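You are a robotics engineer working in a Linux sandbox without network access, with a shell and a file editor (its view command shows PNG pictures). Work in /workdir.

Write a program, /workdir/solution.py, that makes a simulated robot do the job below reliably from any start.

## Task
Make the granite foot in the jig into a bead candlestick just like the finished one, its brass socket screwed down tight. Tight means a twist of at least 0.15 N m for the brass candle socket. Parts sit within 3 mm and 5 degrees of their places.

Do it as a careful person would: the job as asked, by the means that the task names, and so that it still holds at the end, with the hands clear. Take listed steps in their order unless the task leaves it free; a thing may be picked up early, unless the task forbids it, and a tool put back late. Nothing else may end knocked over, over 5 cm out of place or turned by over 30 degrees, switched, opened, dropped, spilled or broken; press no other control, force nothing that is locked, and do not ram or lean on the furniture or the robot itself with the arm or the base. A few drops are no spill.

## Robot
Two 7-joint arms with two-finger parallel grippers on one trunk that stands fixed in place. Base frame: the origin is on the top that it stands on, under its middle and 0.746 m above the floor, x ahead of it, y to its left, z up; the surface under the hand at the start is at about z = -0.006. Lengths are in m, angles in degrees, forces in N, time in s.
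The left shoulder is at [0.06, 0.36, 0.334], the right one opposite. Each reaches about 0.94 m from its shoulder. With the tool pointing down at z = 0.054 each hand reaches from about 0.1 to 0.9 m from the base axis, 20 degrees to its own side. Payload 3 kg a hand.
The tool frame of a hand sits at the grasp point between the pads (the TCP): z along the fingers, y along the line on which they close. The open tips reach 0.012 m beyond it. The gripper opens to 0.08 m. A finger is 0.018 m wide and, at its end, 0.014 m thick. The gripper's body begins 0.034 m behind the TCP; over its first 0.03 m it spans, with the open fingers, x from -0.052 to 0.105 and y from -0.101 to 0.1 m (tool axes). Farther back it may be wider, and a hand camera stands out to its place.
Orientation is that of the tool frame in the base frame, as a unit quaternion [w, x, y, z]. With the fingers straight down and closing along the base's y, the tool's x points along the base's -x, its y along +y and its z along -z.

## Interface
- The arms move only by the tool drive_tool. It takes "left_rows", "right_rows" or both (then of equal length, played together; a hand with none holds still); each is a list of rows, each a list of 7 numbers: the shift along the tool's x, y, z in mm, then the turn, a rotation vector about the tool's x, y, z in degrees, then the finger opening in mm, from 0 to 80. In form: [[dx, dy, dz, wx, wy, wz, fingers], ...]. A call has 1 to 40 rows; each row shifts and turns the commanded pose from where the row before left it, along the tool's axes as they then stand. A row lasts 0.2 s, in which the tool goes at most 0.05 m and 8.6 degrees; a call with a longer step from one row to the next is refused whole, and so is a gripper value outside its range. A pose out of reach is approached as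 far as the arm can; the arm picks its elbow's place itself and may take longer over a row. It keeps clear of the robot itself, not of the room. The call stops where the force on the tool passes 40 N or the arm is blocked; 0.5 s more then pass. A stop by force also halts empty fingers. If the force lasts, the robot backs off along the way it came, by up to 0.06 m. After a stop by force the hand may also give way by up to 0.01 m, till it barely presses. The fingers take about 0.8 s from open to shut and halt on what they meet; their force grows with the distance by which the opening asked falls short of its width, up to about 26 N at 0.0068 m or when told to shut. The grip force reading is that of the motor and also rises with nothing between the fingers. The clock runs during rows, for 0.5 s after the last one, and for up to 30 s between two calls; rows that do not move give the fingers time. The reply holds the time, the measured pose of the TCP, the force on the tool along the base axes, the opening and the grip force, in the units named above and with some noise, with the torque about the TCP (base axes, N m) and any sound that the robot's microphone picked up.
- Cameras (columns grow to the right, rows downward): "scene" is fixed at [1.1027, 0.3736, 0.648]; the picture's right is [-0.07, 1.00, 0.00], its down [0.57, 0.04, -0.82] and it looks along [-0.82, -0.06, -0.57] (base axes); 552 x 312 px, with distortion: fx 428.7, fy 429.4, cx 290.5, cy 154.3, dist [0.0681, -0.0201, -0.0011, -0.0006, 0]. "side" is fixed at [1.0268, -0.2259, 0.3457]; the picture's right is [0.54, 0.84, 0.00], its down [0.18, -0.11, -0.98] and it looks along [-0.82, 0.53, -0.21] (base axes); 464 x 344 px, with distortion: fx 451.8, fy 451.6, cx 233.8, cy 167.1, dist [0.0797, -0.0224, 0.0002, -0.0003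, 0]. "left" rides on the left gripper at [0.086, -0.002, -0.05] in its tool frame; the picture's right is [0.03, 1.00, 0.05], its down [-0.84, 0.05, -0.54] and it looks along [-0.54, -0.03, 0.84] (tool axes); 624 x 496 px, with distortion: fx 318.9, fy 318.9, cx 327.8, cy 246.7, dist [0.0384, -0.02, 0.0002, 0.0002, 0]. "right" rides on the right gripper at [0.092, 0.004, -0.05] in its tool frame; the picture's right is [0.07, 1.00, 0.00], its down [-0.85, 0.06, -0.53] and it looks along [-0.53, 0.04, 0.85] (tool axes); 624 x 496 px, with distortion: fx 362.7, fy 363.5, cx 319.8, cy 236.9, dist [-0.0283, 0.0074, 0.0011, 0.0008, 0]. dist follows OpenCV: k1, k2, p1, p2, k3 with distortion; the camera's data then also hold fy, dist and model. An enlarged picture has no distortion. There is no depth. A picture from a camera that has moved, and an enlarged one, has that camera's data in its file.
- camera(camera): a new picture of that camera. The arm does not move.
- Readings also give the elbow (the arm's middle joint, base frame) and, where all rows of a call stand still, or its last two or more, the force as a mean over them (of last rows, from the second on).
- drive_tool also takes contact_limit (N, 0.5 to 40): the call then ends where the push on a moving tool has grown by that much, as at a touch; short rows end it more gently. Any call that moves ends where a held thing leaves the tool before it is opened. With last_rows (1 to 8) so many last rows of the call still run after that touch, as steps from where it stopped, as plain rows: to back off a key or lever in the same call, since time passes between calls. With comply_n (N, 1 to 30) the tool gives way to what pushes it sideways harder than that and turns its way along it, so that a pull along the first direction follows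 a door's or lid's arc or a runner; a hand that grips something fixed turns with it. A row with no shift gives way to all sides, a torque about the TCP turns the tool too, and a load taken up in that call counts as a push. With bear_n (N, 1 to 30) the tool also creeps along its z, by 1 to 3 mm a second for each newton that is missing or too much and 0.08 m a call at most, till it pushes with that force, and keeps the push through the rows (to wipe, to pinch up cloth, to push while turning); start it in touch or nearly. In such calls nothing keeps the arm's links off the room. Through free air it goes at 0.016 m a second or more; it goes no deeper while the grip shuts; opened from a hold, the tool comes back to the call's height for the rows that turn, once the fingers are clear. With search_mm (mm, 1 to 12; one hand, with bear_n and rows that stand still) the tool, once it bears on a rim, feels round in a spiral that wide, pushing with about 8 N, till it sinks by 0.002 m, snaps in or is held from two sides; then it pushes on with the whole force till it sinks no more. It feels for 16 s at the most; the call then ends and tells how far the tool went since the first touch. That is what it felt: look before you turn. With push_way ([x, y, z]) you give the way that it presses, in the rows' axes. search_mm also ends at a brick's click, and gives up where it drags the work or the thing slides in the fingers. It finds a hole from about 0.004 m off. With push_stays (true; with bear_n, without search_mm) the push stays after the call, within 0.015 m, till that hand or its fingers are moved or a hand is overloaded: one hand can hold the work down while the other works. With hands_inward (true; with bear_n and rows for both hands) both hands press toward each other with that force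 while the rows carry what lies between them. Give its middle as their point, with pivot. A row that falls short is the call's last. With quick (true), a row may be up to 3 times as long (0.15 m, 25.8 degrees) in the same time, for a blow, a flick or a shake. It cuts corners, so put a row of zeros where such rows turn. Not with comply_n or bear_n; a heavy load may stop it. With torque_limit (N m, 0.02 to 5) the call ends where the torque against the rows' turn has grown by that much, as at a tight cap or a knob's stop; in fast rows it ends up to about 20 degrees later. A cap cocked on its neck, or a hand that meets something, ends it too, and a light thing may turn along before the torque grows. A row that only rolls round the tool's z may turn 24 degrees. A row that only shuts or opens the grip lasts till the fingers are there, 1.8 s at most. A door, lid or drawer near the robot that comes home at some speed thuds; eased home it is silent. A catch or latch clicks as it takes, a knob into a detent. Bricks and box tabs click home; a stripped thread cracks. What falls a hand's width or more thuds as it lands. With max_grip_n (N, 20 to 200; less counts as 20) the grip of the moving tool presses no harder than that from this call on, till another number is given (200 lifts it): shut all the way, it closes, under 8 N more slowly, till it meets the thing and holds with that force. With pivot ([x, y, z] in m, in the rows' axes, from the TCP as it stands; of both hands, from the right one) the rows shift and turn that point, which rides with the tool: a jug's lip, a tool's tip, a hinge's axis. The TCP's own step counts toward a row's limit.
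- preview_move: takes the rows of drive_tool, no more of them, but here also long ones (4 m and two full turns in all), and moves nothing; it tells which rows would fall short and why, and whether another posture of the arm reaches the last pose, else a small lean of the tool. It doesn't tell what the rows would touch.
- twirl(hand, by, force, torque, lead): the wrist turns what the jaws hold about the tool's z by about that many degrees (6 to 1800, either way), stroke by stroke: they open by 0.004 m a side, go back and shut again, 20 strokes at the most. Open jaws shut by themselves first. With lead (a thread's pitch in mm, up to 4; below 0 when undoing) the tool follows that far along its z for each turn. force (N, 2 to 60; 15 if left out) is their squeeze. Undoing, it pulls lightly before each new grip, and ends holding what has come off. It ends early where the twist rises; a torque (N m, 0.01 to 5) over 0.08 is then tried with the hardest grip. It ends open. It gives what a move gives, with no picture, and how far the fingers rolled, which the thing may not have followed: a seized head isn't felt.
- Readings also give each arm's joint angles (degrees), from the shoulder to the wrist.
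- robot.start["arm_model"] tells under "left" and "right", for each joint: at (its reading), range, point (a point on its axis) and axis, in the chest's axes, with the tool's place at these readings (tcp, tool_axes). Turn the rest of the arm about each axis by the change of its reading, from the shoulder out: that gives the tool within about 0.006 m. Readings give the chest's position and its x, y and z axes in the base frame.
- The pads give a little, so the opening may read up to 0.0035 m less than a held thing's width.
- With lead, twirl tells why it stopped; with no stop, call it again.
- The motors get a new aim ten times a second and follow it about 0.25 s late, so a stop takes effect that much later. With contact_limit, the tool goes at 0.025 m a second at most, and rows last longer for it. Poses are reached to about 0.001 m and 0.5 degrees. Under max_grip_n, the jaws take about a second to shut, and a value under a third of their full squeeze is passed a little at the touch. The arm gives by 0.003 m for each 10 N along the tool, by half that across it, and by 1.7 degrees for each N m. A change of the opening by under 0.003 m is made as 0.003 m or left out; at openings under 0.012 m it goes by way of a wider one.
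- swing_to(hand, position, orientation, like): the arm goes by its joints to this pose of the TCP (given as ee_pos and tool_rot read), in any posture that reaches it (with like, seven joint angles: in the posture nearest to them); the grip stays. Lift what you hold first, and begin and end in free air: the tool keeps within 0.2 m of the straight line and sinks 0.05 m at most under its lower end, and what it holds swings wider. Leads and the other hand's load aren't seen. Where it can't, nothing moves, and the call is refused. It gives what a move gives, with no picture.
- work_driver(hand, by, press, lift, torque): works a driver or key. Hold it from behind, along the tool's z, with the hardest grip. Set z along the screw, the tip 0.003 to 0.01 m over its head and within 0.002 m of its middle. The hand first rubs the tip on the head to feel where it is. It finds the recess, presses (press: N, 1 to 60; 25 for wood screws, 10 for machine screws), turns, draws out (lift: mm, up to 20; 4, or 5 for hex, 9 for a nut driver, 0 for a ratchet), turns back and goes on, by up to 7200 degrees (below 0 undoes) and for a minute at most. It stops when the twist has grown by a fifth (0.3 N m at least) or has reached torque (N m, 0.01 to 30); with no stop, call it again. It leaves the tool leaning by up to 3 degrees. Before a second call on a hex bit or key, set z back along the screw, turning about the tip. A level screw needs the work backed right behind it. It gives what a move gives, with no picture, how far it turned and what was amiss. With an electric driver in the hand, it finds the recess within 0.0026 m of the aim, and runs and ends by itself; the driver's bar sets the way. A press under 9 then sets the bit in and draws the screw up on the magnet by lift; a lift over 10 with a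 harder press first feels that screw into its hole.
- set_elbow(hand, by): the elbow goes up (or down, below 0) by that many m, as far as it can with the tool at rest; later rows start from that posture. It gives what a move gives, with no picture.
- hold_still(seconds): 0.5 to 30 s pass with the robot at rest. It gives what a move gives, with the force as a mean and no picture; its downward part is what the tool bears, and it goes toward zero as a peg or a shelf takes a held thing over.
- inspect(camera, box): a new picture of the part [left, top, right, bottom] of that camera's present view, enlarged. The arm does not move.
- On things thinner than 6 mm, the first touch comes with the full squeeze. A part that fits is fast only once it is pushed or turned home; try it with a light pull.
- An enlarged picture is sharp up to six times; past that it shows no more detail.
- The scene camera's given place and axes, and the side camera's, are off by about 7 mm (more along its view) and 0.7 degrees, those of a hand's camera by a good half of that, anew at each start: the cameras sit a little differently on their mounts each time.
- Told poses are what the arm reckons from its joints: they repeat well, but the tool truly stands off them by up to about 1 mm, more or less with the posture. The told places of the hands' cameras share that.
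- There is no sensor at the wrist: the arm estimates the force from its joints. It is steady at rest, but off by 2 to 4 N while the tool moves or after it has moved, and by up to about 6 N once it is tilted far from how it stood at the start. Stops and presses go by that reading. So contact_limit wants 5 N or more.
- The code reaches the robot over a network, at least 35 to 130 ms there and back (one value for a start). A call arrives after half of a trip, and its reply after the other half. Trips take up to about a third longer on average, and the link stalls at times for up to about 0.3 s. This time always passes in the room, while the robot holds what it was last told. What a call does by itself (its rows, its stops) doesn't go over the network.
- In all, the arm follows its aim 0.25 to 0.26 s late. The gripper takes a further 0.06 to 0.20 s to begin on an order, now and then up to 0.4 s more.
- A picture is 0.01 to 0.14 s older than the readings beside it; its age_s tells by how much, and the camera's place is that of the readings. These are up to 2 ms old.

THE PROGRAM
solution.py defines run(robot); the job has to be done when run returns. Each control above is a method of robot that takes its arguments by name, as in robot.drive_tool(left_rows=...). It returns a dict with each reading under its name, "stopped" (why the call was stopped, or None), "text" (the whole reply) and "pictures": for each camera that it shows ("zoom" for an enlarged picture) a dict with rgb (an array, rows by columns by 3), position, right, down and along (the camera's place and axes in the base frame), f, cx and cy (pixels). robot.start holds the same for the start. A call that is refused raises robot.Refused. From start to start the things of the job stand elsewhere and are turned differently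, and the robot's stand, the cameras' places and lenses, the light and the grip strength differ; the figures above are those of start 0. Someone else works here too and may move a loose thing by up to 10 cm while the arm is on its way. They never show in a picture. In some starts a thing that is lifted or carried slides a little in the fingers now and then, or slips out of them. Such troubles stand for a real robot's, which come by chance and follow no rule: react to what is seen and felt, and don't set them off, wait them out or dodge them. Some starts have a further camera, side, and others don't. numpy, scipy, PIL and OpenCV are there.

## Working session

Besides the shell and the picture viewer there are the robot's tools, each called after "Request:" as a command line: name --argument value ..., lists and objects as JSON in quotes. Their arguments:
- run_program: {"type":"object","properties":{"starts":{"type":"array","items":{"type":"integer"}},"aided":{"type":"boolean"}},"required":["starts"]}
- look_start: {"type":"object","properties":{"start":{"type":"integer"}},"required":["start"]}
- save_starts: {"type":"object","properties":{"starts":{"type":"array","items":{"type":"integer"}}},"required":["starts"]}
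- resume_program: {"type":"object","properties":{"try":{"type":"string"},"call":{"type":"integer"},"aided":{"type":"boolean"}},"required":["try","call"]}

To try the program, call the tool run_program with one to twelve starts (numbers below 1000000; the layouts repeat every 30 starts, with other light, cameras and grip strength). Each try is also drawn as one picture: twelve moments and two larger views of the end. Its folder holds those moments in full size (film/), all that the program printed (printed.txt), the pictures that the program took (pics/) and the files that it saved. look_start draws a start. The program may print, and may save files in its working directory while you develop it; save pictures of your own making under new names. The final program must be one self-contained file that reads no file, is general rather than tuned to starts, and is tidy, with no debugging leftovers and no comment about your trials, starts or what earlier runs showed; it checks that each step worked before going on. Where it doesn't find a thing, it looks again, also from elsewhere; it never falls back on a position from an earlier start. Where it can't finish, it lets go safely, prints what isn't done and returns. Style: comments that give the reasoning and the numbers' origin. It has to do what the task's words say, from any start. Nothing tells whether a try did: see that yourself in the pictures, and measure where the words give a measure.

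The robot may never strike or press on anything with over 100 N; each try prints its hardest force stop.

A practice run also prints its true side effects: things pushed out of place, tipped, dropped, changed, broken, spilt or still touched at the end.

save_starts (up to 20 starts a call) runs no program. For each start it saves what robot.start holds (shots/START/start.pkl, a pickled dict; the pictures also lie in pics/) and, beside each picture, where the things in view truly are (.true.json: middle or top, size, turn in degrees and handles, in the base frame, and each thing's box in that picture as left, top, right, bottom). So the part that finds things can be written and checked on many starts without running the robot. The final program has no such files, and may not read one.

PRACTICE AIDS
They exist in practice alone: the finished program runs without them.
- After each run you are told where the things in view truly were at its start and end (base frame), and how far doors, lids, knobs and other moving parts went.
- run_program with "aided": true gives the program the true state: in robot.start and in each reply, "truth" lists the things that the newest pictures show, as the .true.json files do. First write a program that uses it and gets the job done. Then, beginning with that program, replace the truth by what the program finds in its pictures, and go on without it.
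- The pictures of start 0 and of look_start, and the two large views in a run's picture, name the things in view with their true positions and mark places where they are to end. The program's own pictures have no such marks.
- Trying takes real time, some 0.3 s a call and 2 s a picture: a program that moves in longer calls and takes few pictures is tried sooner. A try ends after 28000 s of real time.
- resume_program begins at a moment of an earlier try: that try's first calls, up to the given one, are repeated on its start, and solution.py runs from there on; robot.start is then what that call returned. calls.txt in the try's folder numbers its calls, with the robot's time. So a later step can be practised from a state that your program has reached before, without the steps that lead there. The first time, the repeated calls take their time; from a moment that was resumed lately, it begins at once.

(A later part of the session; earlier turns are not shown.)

View /workdir/view/log.png

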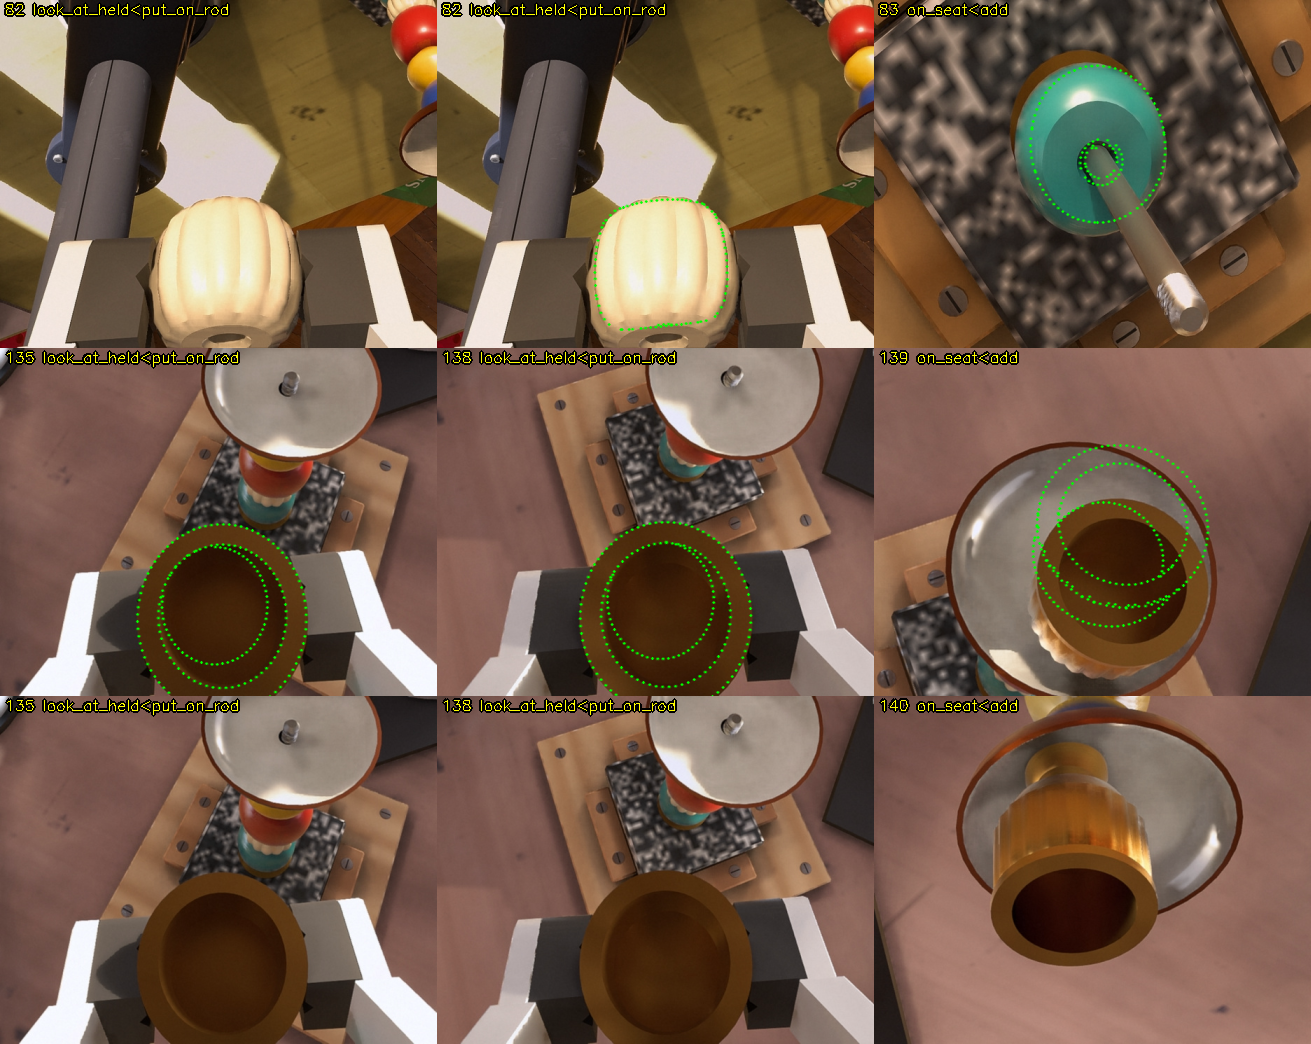

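```bash
cd /workdir && wc -l src/*.py && cat src/00_head.py src/10_arm.py
```

```text
    76 src/00_head.py
   308 src/10_arm.py
   196 src/20_vision.py
   223 src/30_shapes.py
   164 src/35_find.py
   309 src/40_rig.py
   351 src/50_bench.py
   475 src/60_job.py
  2102 total
"""Build a bead candlestick like the finished sample and screw its socket down."""

import contextlib
import heapq
import itertools
from dataclasses import dataclass, replace
from functools import cache, partial

import cv2
import numpy as np
from scipy import ndimage
from scipy.optimize import least_squares
from scipy.spatial import Delaunay
from scipy.spatial.transform import Rotation

MM = 0.001
UP = np.array([0.0, 0.0, 1.0])
HANDS = ("left", "right")


class Setback(Exception):
    """A step did not work; the message says what was seen or felt."""


class Missing(Setback):
    """A part was looked for everywhere in vain."""


class Slipped(Exception):
    """The part in the hand has left the fingers."""


def unit(v):
    v = np.asarray(v, float)
    return v / (np.linalg.norm(v, axis=-1, keepdims=True) + 1e-12)


def apart(a, b):
    """Distance seen from above."""
    return np.linalg.norm(np.asarray(a)[..., :2] - np.asarray(b)[..., :2], axis=-1)


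def at_height(point, z):
    return np.array([point[0], point[1], z], float)


def heading(yaw):
    return np.array([np.cos(np.radians(yaw)), np.sin(np.radians(yaw)), 0.0])


def turn(axis, degrees):
    """Rotation matrix about an axis."""
    return Rotation.from_rotvec(unit(axis) * np.radians(degrees)).as_matrix()


def angle_between(a, b):
    return np.degrees(np.arccos(np.clip(unit(a) @ unit(b), -1, 1)))


def frame_about(axis):
    """Some right-handed frame whose third column is the axis."""
    axis = unit(axis)
    first = unit(np.cross([0, 1, 0] if abs(axis[2]) > 0.7 else UP, axis))
    return np.column_stack([first, np.cross(axis, first), axis])


def grid_points(*ranges):
    return np.stack(np.meshgrid(*ranges, indexing="ij"), -1).reshape(-1, len(ranges))


def tool_rotation(yaw, tilt):
    """Fingers down, turned by yaw about the vertical, then tilted about their
    closing line. A positive tilt lifts the camera; at 33 degrees it looks straight down."""
    return turn(UP, yaw) @ np.diag([-1.0, 1.0, -1.0]) @ turn([0, 1, 0], tilt)




# ---------------------------------------------------------------------------
# The arms: kinematics, clearance and free ways
# ---------------------------------------------------------------------------
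# The robot's own moves ignore the room, so the program works out postures and ways itself.

SHOULDER = {"left": np.array([0.06, 0.36, 0.334]), "right": np.array([0.06, -0.36, 0.334])}
# The axes in arm_model are those of a Franka Panda. These are its modified Denavit-Hartenberg
# rows (a, d, alpha), ending at the TCP, and the way from readings to its angles.
LINKS = [(0, 0, 0), (0, 0, -90), (0, 0.316, 90), (0.0825, 0, 90),
         (-0.0825, 0.384, -90), (0, 0, 90), (0.088, 0.207, 90)]
JOINT_SIGN = {"left": np.array([-1, 1, -1, -1, -1, -1, -1]), "right": np.array([1, 1, 1, -1, 1, -1, 1])}
JOINT_ZERO = np.array([0, 0, 0, 0, 0, 180, 180])
JOINT_LOW = np.array([-164, -99, -164, 6, -164, -33, -209])
JOINT_HIGH = np.array([164, 99, 164, 174, 164, 179, 119])


def link_frames(hand, joints):
    """The seven links' 4 x 4 frames for each posture; the last is the tool's."""
    angles = np.radians(np.atleast_2d(joints) * JOINT_SIGN[hand] + JOINT_ZERO)
    frame, frames = np.eye(4), []
    frame[:3, 3] = SHOULDER[hand]
    for (a, d, alpha), angle in zip(LINKS, angles.T):
        ca, sa, c, s = np.cos(np.radians(alpha)), np.sin(np.radians(alpha)), np.cos(angle), np.sin(angle)
        step = np.tile([[0, 0, 0, a], [0, 0, -sa, -sa * d], [0, 0, ca, ca * d], [0, 0, 0, 1]], (len(c), 1, 1))
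        step[:, :3, 0] = np.column_stack([c, s * ca, s * sa])
        step[:, :3, 1] = np.column_stack([-s, c * ca, c * sa])
        frame = frame @ step
        frames.append(frame)
    return np.stack(frames, 1)


def joint_room(joints):
    """Degrees left to the nearest end of a joint's range."""
    return np.minimum(joints - JOINT_LOW, JOINT_HIGH - joints).min(-1)


def postures_for(hand, position, rotation):
    """The postures that reach a pose, in closed form, for every third degree of the last joint."""
    q7 = np.radians(np.arange(JOINT_LOW[6], JOINT_HIGH[6], 3.0) * JOINT_SIGN[hand][6] + 180)[:, None]
    x6 = rotation[:, 0] * np.cos(q7) - rotation[:, 1] * np.sin(q7)
    y6 = -rotation[:, 2]
    wrist = position + 0.207 * y6 - 0.088 * x6 - SHOULDER[hand]
    upper, fore = np.hypot(0.316, 0.0825), np.hypot(0.384, 0.0825)

    def dot(a, b):
        return (a * b).sum(1, keepdims=True)

    found = []
    with np.errstate(invalid="ignore"):
        # The distance from shoulder to wrist sets the elbow's angle ...
        q4 = (np.arccos((upper ** 2 + fore ** 2 - dot(wrist, wrist)) / (2 * upper * fore))
              + np.arctan2(0.316, 0.0825) + np.arctan2(0.384, 0.0825) - 2 * np.pi)
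        across = 0.0825 * np.cos(q4) + 0.316 * np.sin(q4) - 0.0825
        along = 0.316 * np.cos(q4) - 0.0825 * np.sin(q4) + 0.384
        a, b = dot(wrist, x6), dot(wrist, y6)
        # ... and the forearm and the shoulder each have two ways to fit that triangle.
        for bend, flip in itertools.product((1, -1), repeat=2):
            q6 = (np.arctan2(a, b) + bend * np.arccos(along / np.hypot(a, b)) + 0.5) % (2 * np.pi) - 0.5
            z5, x5 = x6 * np.sin(q6) + y6 * np.cos(q6), x6 * np.cos(q6) - y6 * np.sin(q6)
            x4 = (wrist - along * z5) / across
            q5 = np.arctan2(-dot(x5, np.cross(x4, z5)), dot(x5, x4))
            x3, z3 = x4 * np.cos(q4) - z5 * np.sin(q4), x4 * np.sin(q4) + z5 * np.cos(q4)
            q1, q2 = np.arctan2(flip * z3[:, 1:2], flip * z3[:, :1]), flip * np.arccos(z3[:, 2:])
            z2 = np.hstack([-np.sin(q1), np.cos(q1), 0 * q1])
            q3 = np.arctan2(dot(x3, z2), dot(x3, np.cross(z2, z3)))
            found.append(np.hstack([q1, q2, q3, q4, q5, q6, q7]))
        joints = (np.degrees(np.concatenate(found)) - JOINT_ZERO) * JOINT_SIGN[hand]
        return joints[joint_room(joints) > 3]


def jacobians(frames):
    """Tool motion per joint motion; a radian counts like a quarter of a metre."""
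    axes, origins = frames[..., :3, 2], frames[..., :3, 3]
    return np.concatenate([np.cross(axes, origins[:, -1:] - origins), 0.25 * axes], 2).transpose(0, 2, 1)


def follow(hand, joints, poses):
    """Postures (start, pose, joint) when rows lead each start through the poses, and which starts
    get through. Rows move the joints as little as they can, so the same is done here."""
    joints, track = np.atleast_2d(joints), []
    through = np.ones(len(joints), bool)
    for position, rotation in poses:
        before = joints
        for _ in range(3):
            frames = link_frames(hand, joints)
            twist = Rotation.from_matrix(rotation @ frames[:, 6, :3, :3].transpose(0, 2, 1)).as_rotvec()
            miss = np.hstack([position - frames[:, 6, :3, 3], 0.25 * twist])[..., None]
            slopes = jacobians(frames)
            back = slopes.transpose(0, 2, 1)
            change = back @ np.linalg.solve(slopes @ back + 1e-5 * np.eye(6), miss)
            joints = joints + JOINT_SIGN[hand] * np.degrees(change[..., 0])
        through &= (np.abs(miss).max((1, 2)) < MM) & (np.abs(joints - before).max(1) < 30) & (joint_room(joints) > 2)
        track.append(joints)
    return np.stack(track, 1), through


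def ball_row(first, last, radius, count):
    return [(*point, radius) for point in np.linspace(first, last, count)]


# Balls (x, y, z, radius) that wrap links 1 to 6 in their own frames. The left arm mirrors the right.
LINK_BALLS = {"right": [np.array(balls) for balls in (
    [(0, -0.075, 0, 0.06), (0, -0.03, 0, 0.06), (0, -0.03, -0.07, 0.06)],
    [(0, 0, 0.075, 0.06), (0, -0.06, 0.035, 0.06), (0, -0.12, 0, 0.06), (0, -0.17, 0, 0.06)],
    [(0, 0, -0.1, 0.06), (0.02, 0.01, -0.05, 0.055), (0.08, 0.06, 0, 0.055), (0.08, 0.02, 0, 0.055)],
    [(0, 0, 0.06, 0.055), (0, 0, 0.02, 0.055), (-0.06, 0.05, 0.01, 0.055), (-0.08, 0.095, 0, 0.06)],
    [(0, 0, -0.22, 0.06), (0, 0.05, -0.18, 0.05), *ball_row((0, 0.08, -0.14), (0, 0.095, -0.05), 0.033, 4),
     (0, 0.07, 0, 0.06)],
    [(0, 0, 0.025, 0.056), (0.04, 0.01, 0.02, 0.054), (0.085, -0.01, 0, 0.052), (0.085, 0.04, 0, 0.054)])]}
LINK_BALLS["left"] = [balls * ([1, 1, -1, 1] if i % 2 else [1, -1, 1, 1])
                      for i, balls in enumerate(LINK_BALLS["right"])]


def hand_balls(opening):
    """Balls that wrap the hand in the tool frame. The edges that come nearest the work get small ones."""
    balls = ball_row((0, 0, -0.115), (0, 0, -0.15), 0.05, 2)                        # flange
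    balls += ball_row((0, -0.062, -0.122), (0, 0.062, -0.122), 0.03, 2)             # its buttons
    balls += ball_row((0.03, 0, -0.1), (0.08, 0, -0.083), 0.007, 7) + [(0.1, 0, -0.071, 0.024)]     # camera
    balls += [(-0.036, 0, -0.065, 0.018)]                                           # box on the other side
    for z in (-0.05, -0.08):
        balls += ball_row((-0.048, -0.016, z), (-0.048, 0.016, z), 0.006, 4)
        balls += ball_row((0, -0.083, z - 0.004), (0, 0.083, z - 0.004), 0.021, 9)  # body
    for side in (-1, 1):
        balls += ball_row((side * 0.0135, -0.096, -0.0395), (side * 0.0135, 0.096, -0.0395), 0.006, 17)
        y = side * opening / 2
        balls += ball_row((0, y + side * 0.007, -0.002), (0, y + side * 0.016, -0.028), 0.0105, 4)
        balls += ball_row((-0.003, y + side * 0.007, 0.005), (0.003, y + side * 0.007, 0.005), 0.008, 2)
    return np.array(balls)


def carried(frames, balls):
    """Balls given in a moving frame, placed for each of its poses."""
    centres = balls[:, :3] @ frames[:, :3, :3].transpose(0, 2, 1) + frames[:, None, :3, 3]
    return np.dstack([centres, np.broadcast_to(balls[:, 3], centres.shape[:2])])


def pose_frames(poses):
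    frames = np.tile(np.eye(4), (len(poses), 1, 1))
    frames[:, :3, 3], frames[:, :3, :3] = zip(*poses)
    return frames


@dataclass
class Block:
    """An upright obstacle: a rectangle grown by a radius, between two heights."""
    middle: np.ndarray
    top: float
    radius: float = 0.0
    half: tuple = (0.0, 0.0)
    yaw: float = 0.0
    bottom: float = -1.0

    def corners(self):
        ways = np.array([heading(yaw) for yaw in range(15, 360, 30)])
        ring = (np.sign(ways) * [*self.half, 0] + ways * self.radius) @ turn(UP, self.yaw).T
        return np.vstack([ring + at_height(self.middle, z) for z in (max(self.bottom, -0.005), self.top)])

    def gap(self, balls):
        plan = np.abs((balls[..., :2] - self.middle[:2]) @ turn(UP, self.yaw)[:2, :2]) - self.half
        side = np.linalg.norm(np.maximum(plan, 0), axis=-1) + np.minimum(plan.max(-1), 0) - self.radius
        above = np.maximum(balls[..., 2] - self.top, self.bottom - balls[..., 2])
        outside = np.hypot(np.maximum(side, 0), np.maximum(above, 0))
        return outside + np.minimum(np.maximum(side, above), 0) - balls[..., 3]


# The trunk, measured in pictures: the mast's drum and bracket, each arm's pedestal and column ...
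TRUNK_BLOCKS = [Block(np.zeros(2), 0.045, 0.056), Block(np.zeros(2), 0.09, 0.04),
                Block(np.array([-0.017, 0]), 0.122, 0.028, (0.066, 0), bottom=0.075)]
for _shoulder in SHOULDER.values():
    TRUNK_BLOCKS += [Block(_shoulder - [0.04, 0, 0], 0.05, 0.075, (0.04, 0.015)),
                     Block(_shoulder - [0.025, 0, 0], 0.11, 0.062, (0.025, 0)), Block(_shoulder, 0.3, 0.058)]
# ... and the mast's pole, which leans back, with the head on top.
TRUNK_BALLS = np.array(ball_row((-0.003, 0, 0.12), (-0.11, 0, 0.73), 0.023, 28) + [(-0.1, 0, 0.88, 0.17)])
BASE_PLATES = [Block(shoulder - [0.032, 0, 0], 0.004, half=(0.13, 0.105)) for shoulder in SHOULDER.values()]
OWN_GAP = 0.012         # swings that come nearer than about this to the robot itself may be refused
ELBOW_DOUBT = 0.012     # a swing ends some degrees from the posture asked for, so links get extra room


def ball_gap(balls, others):
    """Least gap between two sets of balls, per pose."""
    a, b = balls[..., :3], others[..., :3]
    squares = (a * a).sum(-1)[..., None] + (b * b).sum(-1)[..., None, :] - 2 * a @ np.swapaxes(b, -1, -2)
    return (np.sqrt(np.abs(squares)) - balls[..., 3:] - others[..., None, :, 3]).min((-1, -2))


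@dataclass
class Surroundings:
    """What one arm has to keep clear of."""
    hand: str
    tool: np.ndarray        # balls round the hand and what it holds
    blocks: list            # things on the table
    balls: np.ndarray       # the mast's pole, the other arm and unknown things
    table: float
    patches: list           # middle and radius of the places where the arm may come low

    UNSEEN_HEIGHT = 0.31    # beyond them stand things as tall as a leaflet stand
    LOOSE_HEIGHT = 0.042    # loose things may be anywhere, so swings pass over all of them

    def _gap(self, balls, doubt=0.0, own_gap=OWN_GAP):
        inside = [radius - apart(balls, middle) for middle, radius in self.patches]
        gaps = np.max([balls[..., 2] - self.UNSEEN_HEIGHT, *inside], 0) - balls[..., 3]
        for blocks, extra in ((self.blocks, doubt), (TRUNK_BLOCKS, own_gap)):
            for block in blocks:
                near = balls[..., 2] - balls[..., 3] < block.top + 0.06
                if near.any():
                    gaps[near] = np.minimum(gaps[near], block.gap(balls[near]) - extra)
        return np.minimum(np.minimum(gaps.min(1), ball_gap(balls, self.balls) - own_gap), 0.045)

    def hand_gap(self, poses, own_gap=MM):
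        """Clearance of the hand alone. The table is left out: the fingers work just over it."""
        return self._gap(carried(pose_frames(poses), self.tool), own_gap=own_gap).min()

    def link_gap(self, joints):
        """Clearance of the links, and of hand and wrist from their own shoulder."""
        frames = link_frames(self.hand, joints)
        links = [carried(frames[:, i], balls) for i, balls in enumerate(LINK_BALLS[self.hand])]
        hand = carried(frames[:, 6], self.tool[self.tool[:, 3] > 0.01])
        moving = np.hstack(links[2:])
        own = np.minimum(ball_gap(np.hstack([links[4][:, 2:], links[5], hand]), np.hstack(links[:2])) - OWN_GAP,
                         ball_gap(hand[:, 4:], links[4][:, :4]) + 0.01)
        return np.min([self._gap(moving, ELBOW_DOUBT), own,
                       (moving[..., 2] - moving[..., 3]).min(1) - self.table - self.LOOSE_HEIGHT], 0)

    def gap(self, joints):
        """Clearance of the whole arm on its way."""
        hand = carried(link_frames(self.hand, joints)[:, 6], self.tool)
        lowest = (hand[..., 2] - hand[..., 3]).min(1)
        return np.min([self.link_gap(joints), self._gap(hand), lowest - self.table - self.LOOSE_HEIGHT], 0)


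JOINT_WEIGHT = np.array([1, 1, 1, 1, 0.7, 0.7, 0.4])   # roughly how far each joint throws the hand
ALIKE = 20              # postures nearer than this are much the same
DRAWN_IN = (-72, 0, 150, 0, 102)    # joints 2 to 6 with the hand 0.17 m from the shoulder's axis
TRAVEL_GAP = 0.025


def joint_distance(a, b):
    return np.linalg.norm((a - b) * JOINT_WEIGHT, axis=-1)


def ordinary_postures(rng, count):
    """Random ones with the elbow up and the fingers about down. Swings to odd postures often go astray."""
    joints = rng.uniform([-150, -60, -25, 70, -40, -40, -180], [150, 30, 25, 160, 40, 40, 90], (count, 7))
    joints[:, 5] += 170 - joints[:, 1] - joints[:, 3]
    return joints[joint_room(joints) > 12]


def find_way(room, start, goal, shunned, rng):
    """Postures joined by free straight lines in joint space (RRT-Connect, then shortcuts)."""
    ends = np.array([start, goal])
    end_gaps = room.gap(ends)

    def free_part(first, last):
        line = np.linspace(first, last, int(joint_distance(first, last) / 3) + 2)
        # Near an end that is tight itself, the way only has to be about as clear as that end.
        away = joint_distance(line[:, None], ends)
        needed = np.minimum((end_gaps - 2 * MM + 0.4 * MM * np.maximum(away - 10, 0)).min(1), TRAVEL_GAP)
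        for posture in shunned:
            needed[joint_distance(line, posture) < min(ALIKE, 0.7 * joint_distance(ends, posture).min())] = np.inf
        for at in range(1, len(line), 24):
            blocked = np.flatnonzero(room.gap(line[at:at + 24]) < needed[at:at + 24])
            if len(blocked):
                return line[max(at + blocked[0] - 2, 0)], False
        return last, True

    def grow(tree, target):
        branch = min(tree, key=lambda way: joint_distance(way[-1], target))
        reached, arrived = free_part(branch[-1], target)
        tree.append(branch + [reached])
        return reached, arrived

    trees = [[[start]], [[goal]]]
    joined = grow(trees[0], goal)[1]
    for attempt in range(300):
        if joined:
            break
        side = attempt % 2
        targets, node = ordinary_postures(rng, 24), trees[side][rng.integers(len(trees[side]))][-1]
        if attempt % 3 == 1:        # some joints change, from a posture that is already reached
            targets = node + (targets - node) * rng.random(targets.shape) * (rng.random(targets.shape) < 0.6)
        elif attempt % 3 == 2:      # the arm is drawn in, as it has to be to pass the mast
            targets[:, :6] = [node[0], *DRAWN_IN]
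        reached, _ = grow(trees[side], targets[room.gap(targets).argmax()])
        joined = grow(trees[1 - side], reached)[1]
    if not joined:
        raise Setback(f"there is no free way for the {room.hand} arm")
    way = trees[0][-1] + trees[1][-1][-2::-1]
    for _ in range(3):
        points = [point for a, b in zip(way, way[1:]) for point in np.linspace(a, b, 3, endpoint=False)] + way[-1:]
        way = [points.pop()]
        while points:
            index = next((i for i in range(len(points) - 1) if free_part(way[-1], points[i])[1]), len(points) - 1)
            way.append(points[index])
            del points[index:]
    return way[::-1]


def short_legs(hand, way):
    """The ends of a way's legs, halved where they bow or dip much: there swing_to would pick a way of its own."""
    for first, last in zip(way, way[1:]):
        path = link_frames(hand, np.linspace(first, last, 9))[:, 6, :3, 3]
        if (np.abs(last - first).max() > 100 or path[:, 2].min() < path[[0, -1], 2].min() - 0.02
                or np.linalg.norm(path - np.linspace(path[0], path[-1], 9), axis=1).max() > 0.1):
            yield from short_legs(hand, [first, (first + last) / 2, last])
        else:
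            yield last
```

```bash
cd /workdir && cat src/60_job.py
```

```text
# ---------------------------------------------------------------------------
# The job
# ---------------------------------------------------------------------------

PAD_MIDDLE = np.array([0.001, 0, 0.0045])   # in the tool frame; a part held here stays in the camera's view
GRIP_SHARE = {"blue": 0.7, "pan": 0.9, "socket": 0.7}   # height of the widest place, if not half way
TILT_RANGE = (-28, 52)  # beyond it, the camera or the hand's body would touch the table
GRIP_TILTS = (48, 40, 24, 12, 0, -12, -24)      # from about 35 on, the rod passes beside the hand's body
FINGER_ROOM = 0.012     # opening beyond a part's width
HOVER = 0.065           # over a grip: clear of all loose things, with the part in the camera's view
SOCKET_SINKS = 4 * MM   # over the rod's tip, before its thread bites
STEPS = 24              # at most, for one part; with no setback it takes two or three
OFFERS = 5              # to the rod at most, in one grip
PITCH = 0.8             # mm, an M5 thread
TIGHT = (0.25, 0.18)    # N m, wanted and least: over the 0.15 asked by more than the reading's error
CLUTCH_N = (23, 32)     # usual and hardest; the pads slip on the socket at about 0.013 N m for each N of grip


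def width_of(held):
    return held.height if abs(held.axis[1]) > 0.7 else 2 * held.radius


def tool_with(held):
    """Balls round the hand as it lets go of this part."""
    return hand_balls(width_of(held) + FINGER_ROOM)


def rotation_for(axis, goal, yaw):
    """The tool rotation with this yaw that turns an axis in its frame to goal (up, or along the yaw)."""
    tilt = np.degrees(np.arctan2(axis[0], -axis[2]) + np.arctan2(goal @ heading(yaw), goal[2]))
    rotation = tool_rotation(yaw, tilt)
    return Rotation.align_vectors(goal, rotation @ axis)[0].as_matrix() @ rotation


class Builder:
    def __init__(self, robot):
        self.rig = Rig(robot)
        self.bench = Bench(self.rig)
        self.held = None        # the part in the hand, in its tool frame
        self.gripped_with = None    # the tool's rotation when it was picked up
        self.stops = 0          # how often it has stopped on the rod's tip
        self.way_up = {}        # -1 for a bead that the sample has upside down

    @property
    def hand(self):
        return self.bench.hand

    def note_setback(self, setback):
        """The next try is to come from elsewhere, if that is not much worse."""
        print(f"Setback: {setback}.")
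        self.rig.unlucky = np.vstack([self.rig.unlucky, self.rig.last_goal])

    def persist(self, step, *arguments):
        """Try a step up to five times."""
        for _ in range(4):
            try:
                return step(*arguments)
            except Setback as setback:
                self.note_setback(setback)
        return step(*arguments)

    def release(self):
        self.held = None
        self.rig.fingers(self.hand, self.rig.width(self.hand) + FINGER_ROOM)

    # Picking up

    def grip_option(self, body, rooms, yaw, tilt, slant, higher):
        """The way down to a part with this turn of the hand, or None if the pads would not hold it.
        A way that slants gets under the mast's bracket, and a higher grip over the jig's plate."""
        rotation = tool_rotation(yaw, tilt)
        across = abs(body.axis @ rotation[:, 1])
        by_ends = across > 0.98
        widest = body.at(0.5 if by_ends else GRIP_SHARE.get(body.name, 0.5))
        position = widest - rotation @ PAD_MIDDLE
        tips = np.abs(rotation[2]) @ [0.009, 0, 0.012]
        position[2] = max(position[2], self.bench.level_at(body.middle) + tips + 1.5 * MM) + higher
        if (across < 0.2 or by_ends) and position[2] - tips < widest[2] - 2.5 * MM:
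            return Option(rooms[int(by_ends)], line(position + HOVER * (UP + slant * heading(yaw)), position, rotation),
                          1.5 * abs(slant) + 500 * higher + 5 * min(across, 1 - across))

    def grip_options(self, body, clutter):
        """Ways to grip a lying or standing part. Each is priced with the way onto the rod that it allows;
        one that allows none only serves to fetch the part to a better place."""
        lie = np.degrees(np.arctan2(body.axis[1], body.axis[0]))
        for hand in HANDS:
            rooms = [self.bench.room(hand, np.vstack([hand_balls(width + FINGER_ROOM), [*PAD_MIDDLE, 0.01]]),
                                     body.name, clutter) for width in (2 * body.radius, body.height)]
            # In a crowd only a narrow range of grips is clear, so more are tried round the roomiest ones.
            grips = grid_points(lie + np.arange(0, 360, 15), GRIP_TILTS, (0, -0.8, 0.8), (0, 4 * MM))
            tried = []
            for spread in (1, 0.7, 0.5, 0.3):
                for grip in grips:
                    if option := self.grip_option(body, rooms, *grip):
                        tried.append((option.room.hand_gap(option.poses), grip, option))
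                tried.sort(key=lambda entry: -entry[0])
                grips = np.array([grip for _, grip, _ in tried[:30] * 5]).reshape(-1, 4)
                grips = np.clip(grips + spread * self.rig.rng.normal(0, [8, 8, 0.4, 2 * MM], grips.shape),
                                [-np.inf, TILT_RANGE[0], -1.2, 0], [np.inf, TILT_RANGE[1], 1.2, 8 * MM])
                grips[:, 1] = np.round(grips[:, 1] / 4) * 4
            onward = {}
            for gap, (_, tilt, _, _), option in tried:
                if gap < 0:
                    break
                held = self.as_gripped(body, *option.poses[-1])
                key = round(np.degrees(np.arctan2(*held.axis[::2])) / 4), held.axis[1]
                if key not in onward:
                    ways = [] if held.axis[1] else self.rod_options(hand, held, 30)
                    onward[key] = next(self.rig.workable(ways, afresh=True), None)
                # Turning a part over takes the hand from one end of its range of tilts to the other.
                detour = 10 + self.upside_down(body) * (20 - abs(tilt - np.mean(TILT_RANGE)) / 2)
                direct = onward[key] is not None
                yield replace(option, cost=option.cost + (onward[key].cost if direct else detour), detail=direct)

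    @staticmethod
    def as_gripped(body, position, rotation):
        """A part in the tool frame once the pads have centred and squared it.
        A bead that is the same both ways has its top at whichever end is handier."""
        held = body.within(position, rotation)
        axis = unit(held.axis * ([0, 1, 0] if abs(held.axis[1]) > 0.7 else [1, 0, 1]))
        flip = held.name in SAME_BOTH_WAYS and axis @ [0.2, 0, -1] < 0
        return replace(held, middle=held.middle * [1, 0, 1], axis=-axis if flip else axis)

    def pick(self, name):
        """Take a part from the table. Returns whether it is held so that it can go onto the rod."""
        rig, bench = self.rig, self.bench
        body = bench.find(name)
        for _ in range(3):
            try:
                option = bench.go(self.grip_options(body, bench.clutter), f"grip the {name} part")
            except Setback:
                # What looked like clutter may be mere shade, or the part lies far out; the touch will tell.
                bench.patches.append((body.middle, 0.2))
                option = bench.go(self.grip_options(body, NO_BALLS), f"grip the {name} part")
            width = width_of(self.as_gripped(body, *option.poses[-1]))
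            rig.fingers(self.hand, width + FINGER_ROOM)
            planned, (body, found) = body, bench.confirm(self.hand, body)
            if found < SEEN:
                raise Setback(f"the {name} part is no longer where it was seen")
            bench.note(body)
            if apart(body.middle, planned.middle) < 5 * MM and abs(body.axis @ planned.axis) > 0.99:
                break
        else:
            raise Setback(f"the {name} part does not keep still")
        off = at_height(body.middle - planned.middle, 0)
        (hover, _), (position, rotation) = option.poses[0], option.poses[-1]
        rig.move(self.hand, hover + off, rotation)
        if rig.feel(self.hand, position + off, rotation) > 3 * MM:
            raise Setback(f"the hand touched something on its way down to the {name} part")
        rig.fingers(self.hand, 0)
        shut = rig.width(self.hand)
        if abs(shut + 1.5 * MM - width) > 3.5 * MM:     # the pads give a little
            rig.fingers(self.hand, width + FINGER_ROOM)
            raise Setback(f"the fingers shut to {shut / MM:.0f} mm, which is not the {name} part's width")
        self.held, self.gripped_with, self.stops = self.as_gripped(body, *rig.pose(self.hand)), rotation, 0
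        bench.leave()
        return option.detail

    def look_at_held(self):
        """Parts shift and tip between the pads, so the camera is asked how the part sits now."""
        pose = self.rig.pose(self.hand)
        body = self.held.moved(*pose)
        view = self.rig.close_up(self.hand, body.middle, max(body.radius, body.height / 2) + 0.016)
        pivot = body.at(GRIP_SHARE.get(body.name, 0.5))
        guesses = [replace(body, middle=body.middle - pivot).moved(pivot, turn(pose[1][:, 1], tip))
                   for tip in range(-40, 41, 8)]
        shifts = grid_points(range(-2, 3), range(-16, 17), range(-12, 13, 6)) * MM @ view.axes

        def evidence(fit):
            """A ball's outline fits at any tip; only the true one also accounts for the rim of the bore."""
            edges = view.shows(fit[0].outline(view)[0]).sum()
            return fit[1] * np.sqrt(edges) * (1 - angle_between(fit[0].axis, body.axis) / 200)

        seen, found = max((locate([view], [guess], MM, shifts, 2, shift=(2, 2, 2), lean=4, grow=0.006)
                           for guess in guesses), key=evidence)
        if found < SEEN:
            raise Setback(f"the {body.name} part is not seen clearly in the hand")
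        self.held = seen.within(*pose)

    # Putting down

    def free_spots(self):
        """The roomiest places that are surely on the table: those between things that stand on it."""
        bench = self.bench
        blocks = bench.blocks(self.held.name) + TRUNK_BLOCKS + BASE_PLATES
        things = [block.middle[:2] for block in blocks] + [bench.loose[self.held.name].middle[:2]]
        spots = at_height(bench.middle, bench.table) + grid_points(*[np.arange(-0.3, 0.31, 0.03)] * 2, [0])
        spots = spots[Delaunay(things).find_simplex(spots[:, :2]) >= 0]
        balls = np.column_stack([spots, np.zeros(len(spots))])
        room = np.min([block.gap(balls) - 0.4 * min(block.top, 0.2) for block in blocks], 0)
        return [spot for _, spot in well_apart(zip(room, spots), 0.06)[:5]]

    def put_down(self, turn_over=False):
        """Set the part on a free place: as it was picked up or, to turn it over, a quarter turn on.
        From there a bead is picked up the right way round, and the pan topples onto its underside."""
        rig, bench = self.rig, self.bench
        with contextlib.suppress(Setback):      # failing that, the table is found by touch
            self.look_at_held()
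        held, lay, yaws = self.held, bench.loose[self.held.name], range(0, 360, 30)
        room = bench.room(self.hand, tool_with(held), held.name)
        if turn_over:
            rotations = [rotation_for(held.axis, side * heading(yaw), yaw) for yaw in yaws for side in (-1, 1)]
        elif abs(lay.axis[2]) > 0.95:
            rotations = [rotation_for(held.axis, lay.axis, yaw) for yaw in yaws]
        else:
            rotations = [turn(UP, yaw) @ self.gripped_with for yaw in yaws]
        options = []
        for (rank, spot), rotation in itertools.product(enumerate(self.free_spots()), rotations):
            standing = abs(rotation[2] @ held.axis) > 0.95
            position = spot + (held.height / 2 if standing else held.radius) * UP - rotation @ held.middle
            # A hand that leans far cannot get quite down to the table, and lets go just over it.
            short = max(bench.table - position[2] - (room.tool[:, :3] @ rotation[2] - room.tool[:, 3]).min(), 0)
            if short < 0.03:
                poses = line(position + (short + HOVER) * UP, position + short * UP, rotation)
                options.append(Option(room, poses, rank / 2 + 200 * short))
        position, rotation = bench.go(options, f"put the {held.name} part down").poses[-1]
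        if rig.feel(self.hand, position - MM * UP, rotation) > 0.012:
            raise Setback(f"something is in the way where the {held.name} part was to be put down")
        bench.loose[held.name] = held.moved(*rig.pose(self.hand))
        self.release()
        bench.leave()

    # Threading

    def seated(self, name):
        """A part as it will sit on the rod; the socket as it sits before it is screwed down."""
        bench = self.bench
        body = Body(name, SHAPES[name], None, self.way_up.get(name, 1) * UP, bench.scale)
        bottom = bench.post.at(0)[2] + COLLAR.height * bench.scale + sum(below.height for below in bench.stack)
        if name == "socket":
            bottom = bench.post.at(1)[2] - SOCKET_SINKS
        body.middle = at_height(bench.post.middle, bottom + body.height / 2)
        return body

    def onto_tip(self, held, yaw):
        """The tool pose that stands the held part upright with its bore's mouth on the rod's tip."""
        axis = self.way_up.get(held.name, 1) * held.axis
        rotation = rotation_for(axis, UP, yaw)
        return self.bench.post.at(1) - rotation @ (held.middle - axis * held.height / 2), rotation

    def way_down(self, held, pose):
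        """How far the part can be lowered from the tip: to its seat, or till the rod nears the hand."""
        tip = self.bench.post.at(1)
        balls = carried(pose_frames([pose]), tool_with(held))[0]
        over = balls[apart(balls, tip) < balls[:, 3] + THREAD.radius + 2.5 * MM]
        seat = self.seated(held.name)
        return min([tip[2] - seat.middle[2] + seat.height / 2, *(over[:, 2] - over[:, 3] - tip[2] - 4 * MM)])

    def rod_options(self, hand, held, yaw_step=15):
        """Ways onto the rod: two poses from which the camera sees its tip past the part, then over it and down."""
        bench = self.bench
        room = bench.room(hand, tool_with(held), held.name)
        room.blocks = [block for block in room.blocks if block.radius != THREAD.radius]     # way_down minds the rod
        tip, seat, options = bench.post.at(1), self.seated(held.name), []
        for yaw in range(0, 360, yaw_step):
            position, rotation = self.onto_tip(held, yaw)
            depth = self.way_down(held, (position, rotation))
            tilt = np.degrees(np.arctan2(rotation[2, 0], -rotation[2, 2]))
            # Lines of sight 8 to 34 degrees off the fingers' direction are in the picture and pass the part.
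            # Within 60 degrees of the vertical they also pass the pan's rim.
            sight = np.clip(tilt, 8, 34)
            if abs(tilt - sight) <= 60:
                ahead = self.rig.mounted[hand].eye + turn([0, 1, 0], -sight) @ [0, 0, 0.15]
                looks = [tip - rotation @ (ahead + [0, side * 0.025, 0]) for side in (-1, 1)]
                over = position + 0.02 * UP
                poses = [(place, rotation) for place in (*looks, at_height(looks[1], max(looks[1][2], over[2])))]
                fall = tip[2] - depth - (seat.middle[2] - seat.height / 2)
                options.append(Option(room, poses + line(over, position - depth * UP, rotation),
                                      70 * fall + abs(tilt - 25) / 60, yaw))
        return options

    def put_on_rod(self):
        rig, bench, hand, name = self.rig, self.bench, self.hand, self.held.name
        option = bench.go(self.rod_options(hand, self.held), f"put the {name} part on the rod")
        # The foot has play in its jig and the arm's error changes with its posture,
        # so the tip is sighted anew by the hand that is about to use it.
        thread = Body("thread", TIP, bench.post.at(1 - TIP.height / POST.height / 2), UP, bench.scale)
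        views = [rig.close_up(hand, thread.middle, 0.012)]
        rig.move(hand, *option.poses[1])
        views.append(rig.close_up(hand, thread.middle, 0.012))
        thread, found = locate(views, [thread], 0.4 * MM, shifts_within(0.4 * MM, 4 * MM, 1.6 * MM), 8, shift=(3, 3, 1), grow=0.02)
        if found < SEEN:
            raise Setback("the rod's tip is not seen clearly")
        off = thread.at(1) - bench.post.at(1)

        self.look_at_held()
        position, rotation = self.onto_tip(self.held, option.detail)
        if angle_between(rotation[:, 2], option.poses[0][1][:, 2]) > 8:
            raise Setback(f"the {name} part has tipped in the fingers")
        depth = self.way_down(self.held, (position, rotation))
        # One picture tells a part's distance less well than its direction. So after
        # a stop on the bore's rim, the next aims lie a little nearer and a little further.
        position += off + (0, -1.5, 1.5)[self.stops % 3] * MM * heading(option.detail)
        rig.move(hand, *option.poses[2])
        rig.move(hand, position + 0.015 * UP, rotation)
        bench.way_out.insert(0, at_height(position, thread.middle[2] + 0.07))   # over a socket on the rod
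        rig.move(hand, position + 0.004 * UP, rotation, speed=0.02)
        if name == "socket":    # it sinks too little to tell a miss by, and would topple unless it is right home
            rig.feel_for_hole(hand)
        else:
            rig.feel(hand, position - (depth + MM) * UP, rotation)
        sunk = position[2] - rig.pose(hand)[0][2]
        if sunk < min(depth - 2.7 * MM, 6 * MM):
            self.stops += 1
            raise Setback(f"the {name} part stopped {sunk / MM:.1f} mm past the rod's tip")
        self.release()
        bench.leave()
        rig.move(hand, at_height(option.poses[1][0], rig.pose(hand)[0][2]), rotation)

    def on_seat(self, name, hand=None):
        """The part as this hand sees it on its seat, or as it is seen from two sides; else None.
        A bead more or less under it would make 20 mm."""
        seat = self.seated(name)
        hands = [hand] if hand else self.bench.from_two_sides(seat.middle, 0.24)
        views = [self.rig.close_up(hand, seat.middle, seat.radius + 0.018) for hand in hands]
        body, found = locate(views, [seat], MM, shifts_within(MM, 2 * MM, 5 * MM), lean=2)
        needed = SEEN if colour_match(views, body) > RIGHT_COLOUR else SURE     # a glint can hide the colour
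        return body if found > needed and np.linalg.norm(body.middle - seat.middle) < 7 * MM else None

    def add(self, name):
        """Get one part onto the rod, going on from wherever a setback leaves it."""
        bench = self.bench
        offers = 0      # how often it has been taken to the rod since it last lay on the table
        searches = 0    # how often the whole table has been searched for it in vain
        for _ in itertools.takewhile(lambda _: searches < 2, range(STEPS)):
            try:
                bench.leave()
                if self.held is None:
                    if (offers or searches) and self.on_seat(name):
                        break
                    offers = 0 if self.pick(name) else OFFERS
                elif offers == OFFERS:      # this grip will not do
                    self.put_down(turn_over=self.upside_down(bench.loose[name]))
                    offers = 0
                else:
                    offers += 1
                    self.put_on_rod()
                    if self.on_seat(name, self.hand):
                        break
            except Slipped:
                print(f"The {name} part slipped out of the fingers.")
                self.held = None
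                self.rig.fingers(self.hand, 0.04)
            except Setback as setback:
                self.note_setback(setback)
                searches += isinstance(setback, Missing)
        else:
            raise Setback(f"the {name} part could not be put on")
        bench.loose.pop(name, None)
        bench.stack.append(self.seated(name))
        self.rig.unlucky = self.rig.unlucky[:0]

    def upside_down(self, body):
        return body.name not in SAME_BOTH_WAYS and self.way_up.get(body.name, 1) * body.axis[2] < -0.95

    # Screwing down

    def screw_options(self, grip, opening):
        """Ways to swing the hand round the rod's axis, in strokes as long as the room allows.
        Close to a shoulder the hand cannot stand upright, so there it has to lean."""
        for hand in HANDS:
            room = self.bench.room(hand, hand_balls(opening))
            for yaw, tilt, stroke in itertools.product(range(0, 360, 15), range(-60, 61, 15), (150, 105, 75, 45)):
                poses = line(grip + 0.05 * UP, grip, tool_rotation(yaw, tilt))
                poses += [(grip, tool_rotation(yaw - turned, tilt)) for turned in range(15, stroke + 1, 15)]
                yield Option(room, poses, 300 / stroke + abs(tilt) / 20, stroke)

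    def roll_socket(self, grip, rotation, stroke, overdue):
        """One stroke of an upright hand. Its wrist alone turns, and stops at the twist asked for."""
        torque = float(np.interp(overdue, (0, 1), TIGHT))
        stopped = self.rig.call("twirl", hand=self.hand, by=stroke, torque=torque, lead=PITCH)
        self.rig.roll_to(self.hand, grip, rotation)
        return "torque asked" in (stopped or "")

    def swing_socket(self, grip, rotation, stroke, overdue):
        """One stroke of a leaning hand. The whole arm moves, and its friction swamps the torque reading.
        So the pads serve as a slipping clutch, and the twist is what the reading loses when they open."""
        rig, hand = self.rig, self.hand
        opening = rig.opening[hand]
        rig.fingers(hand, 0, float(np.interp(overdue, (0, 1), CLUTCH_N)))
        try:
            rig.move(hand, grip, turn(UP, -stroke) @ rotation)
            twist = rig.twist(hand)
        finally:
            rig.fingers(hand, opening)
        twist -= rig.twist(hand)
        rig.move(hand, grip, rotation)
        return twist > min(TIGHT)

    def screw_down(self):
        rig, bench = self.rig, self.bench
        pan, socket = bench.stack[-2:]
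        lowest = pan.at(0)[2] + PAN_FLOOR * bench.scale
        opening, grip = 2 * socket.radius + FINGER_ROOM, socket.at(1) - 8 * MM * UP
        option = bench.go(self.screw_options(grip, opening), "screw the socket down")
        hand, stroke, rotation = self.hand, option.detail, option.poses[0][1]
        rig.fingers(hand, opening, NO_LIMIT)
        views = [rig.close_up(hand, socket.middle, 0.03)]
        seen, found = locate(views, [socket], MM, shifts_within(MM, 4 * MM), shift=(3, 3, 0.5), lean=3, grow=0.005)
        if found < SEEN:
            raise Setback("the socket is not seen on the rod")
        grip = at_height(seen.at(0.1), grip[2])     # a socket that leans is set upright by the grip
        rig.move(hand, grip + 0.03 * UP, rotation)
        if rig.feel(hand, grip, rotation) > 3 * MM:
            raise Setback("the fingers touched the socket on their way down")
        turn_socket = self.roll_socket if rotation[2, 2] < -0.999 else self.swing_socket
        turns, tight = 0, []
        while sum(tight[-3:]) < 2:      # one reading may mislead, so the twist has to be felt twice
            # The 4 to 6 mm of free thread take under 8 turns. Beyond that the pads must be slipping.
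            overdue = (turns - 8) / 3
            if overdue > 1.5:
                raise Setback("the socket turns without getting tight")
            sunk = min(stroke / 360 * PITCH * MM, socket.at(0)[2] - lowest)
            socket.middle, grip, turns = socket.middle - sunk * UP, grip - sunk * UP, turns + stroke / 360
            tight.append(turn_socket(grip, rotation, stroke, overdue))
        bench.leave()

    def fix_socket(self):
        """Till its thread bites, the socket sits loose on the rod; after a setback it may have to be put on anew."""
        stack = self.bench.stack
        if stack[-1].name != "socket":
            self.add("socket")
        seen = self.on_seat("socket")
        if not seen:
            stack.pop()
            raise Setback("the socket is no longer seen on the rod")
        stack[-1].middle[2] = seen.middle[2]
        self.screw_down()

    def check_whole(self, beads):
        """Read the new candlestick the way the sample was read, and see that the socket is down on the pan."""
        bench = self.bench
        pan, socket = bench.stack[-2:]
        crown = Body("crown", CROWN, pan.at(0) + CROWN.height * bench.scale / 2 * UP, UP, bench.scale)
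        if [bead.name for bead in bench.read_candlestick(crown, bench.plate().top)] != [bead.name for bead in beads]:
            raise Setback("the beads do not look like the sample's")
        socket = replace(socket, middle=crown.at(1) - socket.height / 2 * UP)
        views = [self.rig.close_up(hand, crown.middle, 0.04) for hand in bench.from_two_sides(crown.middle, 0.24)]
        seen, found = locate(views, [socket], MM, shifts_within(MM, 2 * MM, 6 * MM), lean=3)
        if found < SEEN or np.linalg.norm(seen.middle - socket.middle) > 3 * MM or angle_between(seen.axis, UP) > 5:
            raise Setback("the socket is not seen down on the pan")

    def finish(self):
        """Let go safely and take both hands clear."""
        with contextlib.suppress(Setback, Slipped):
            self.bench.leave()
            if self.held:
                self.persist(self.put_down)
        for step in (self.bench.leave, *(partial(self.bench.rest, hand) for hand in HANDS)):
            with contextlib.suppress(Setback, Slipped):
                self.persist(step)


def run(robot):
    builder = Builder(robot)
    bench, persist = builder.bench, builder.persist
    undone = ["beads", "pan", "socket and its tightening", "final check"]
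    try:
        bench.find_candlesticks(persist(bench.check_cameras))
        persist(bench.measure_foot)
        beads = persist(bench.read_candlestick, bench.sample, bench.table)
        builder.way_up = {bead.name: bead.axis[2] for bead in beads}
        undone[:1] = [bead.name for bead in beads]
        for name in undone[:-2]:
            builder.add(name)
            undone.pop(0)
        persist(builder.fix_socket)
        undone.pop(0)
        persist(builder.check_whole, beads)
        print("The candlestick is built and its socket is tight.")
    except Exception as trouble:    # whatever it is, the hands still have to get clear
        print(f"Stopped because {trouble}. Not done: {', '.join(undone)}.")
    builder.finish()
```

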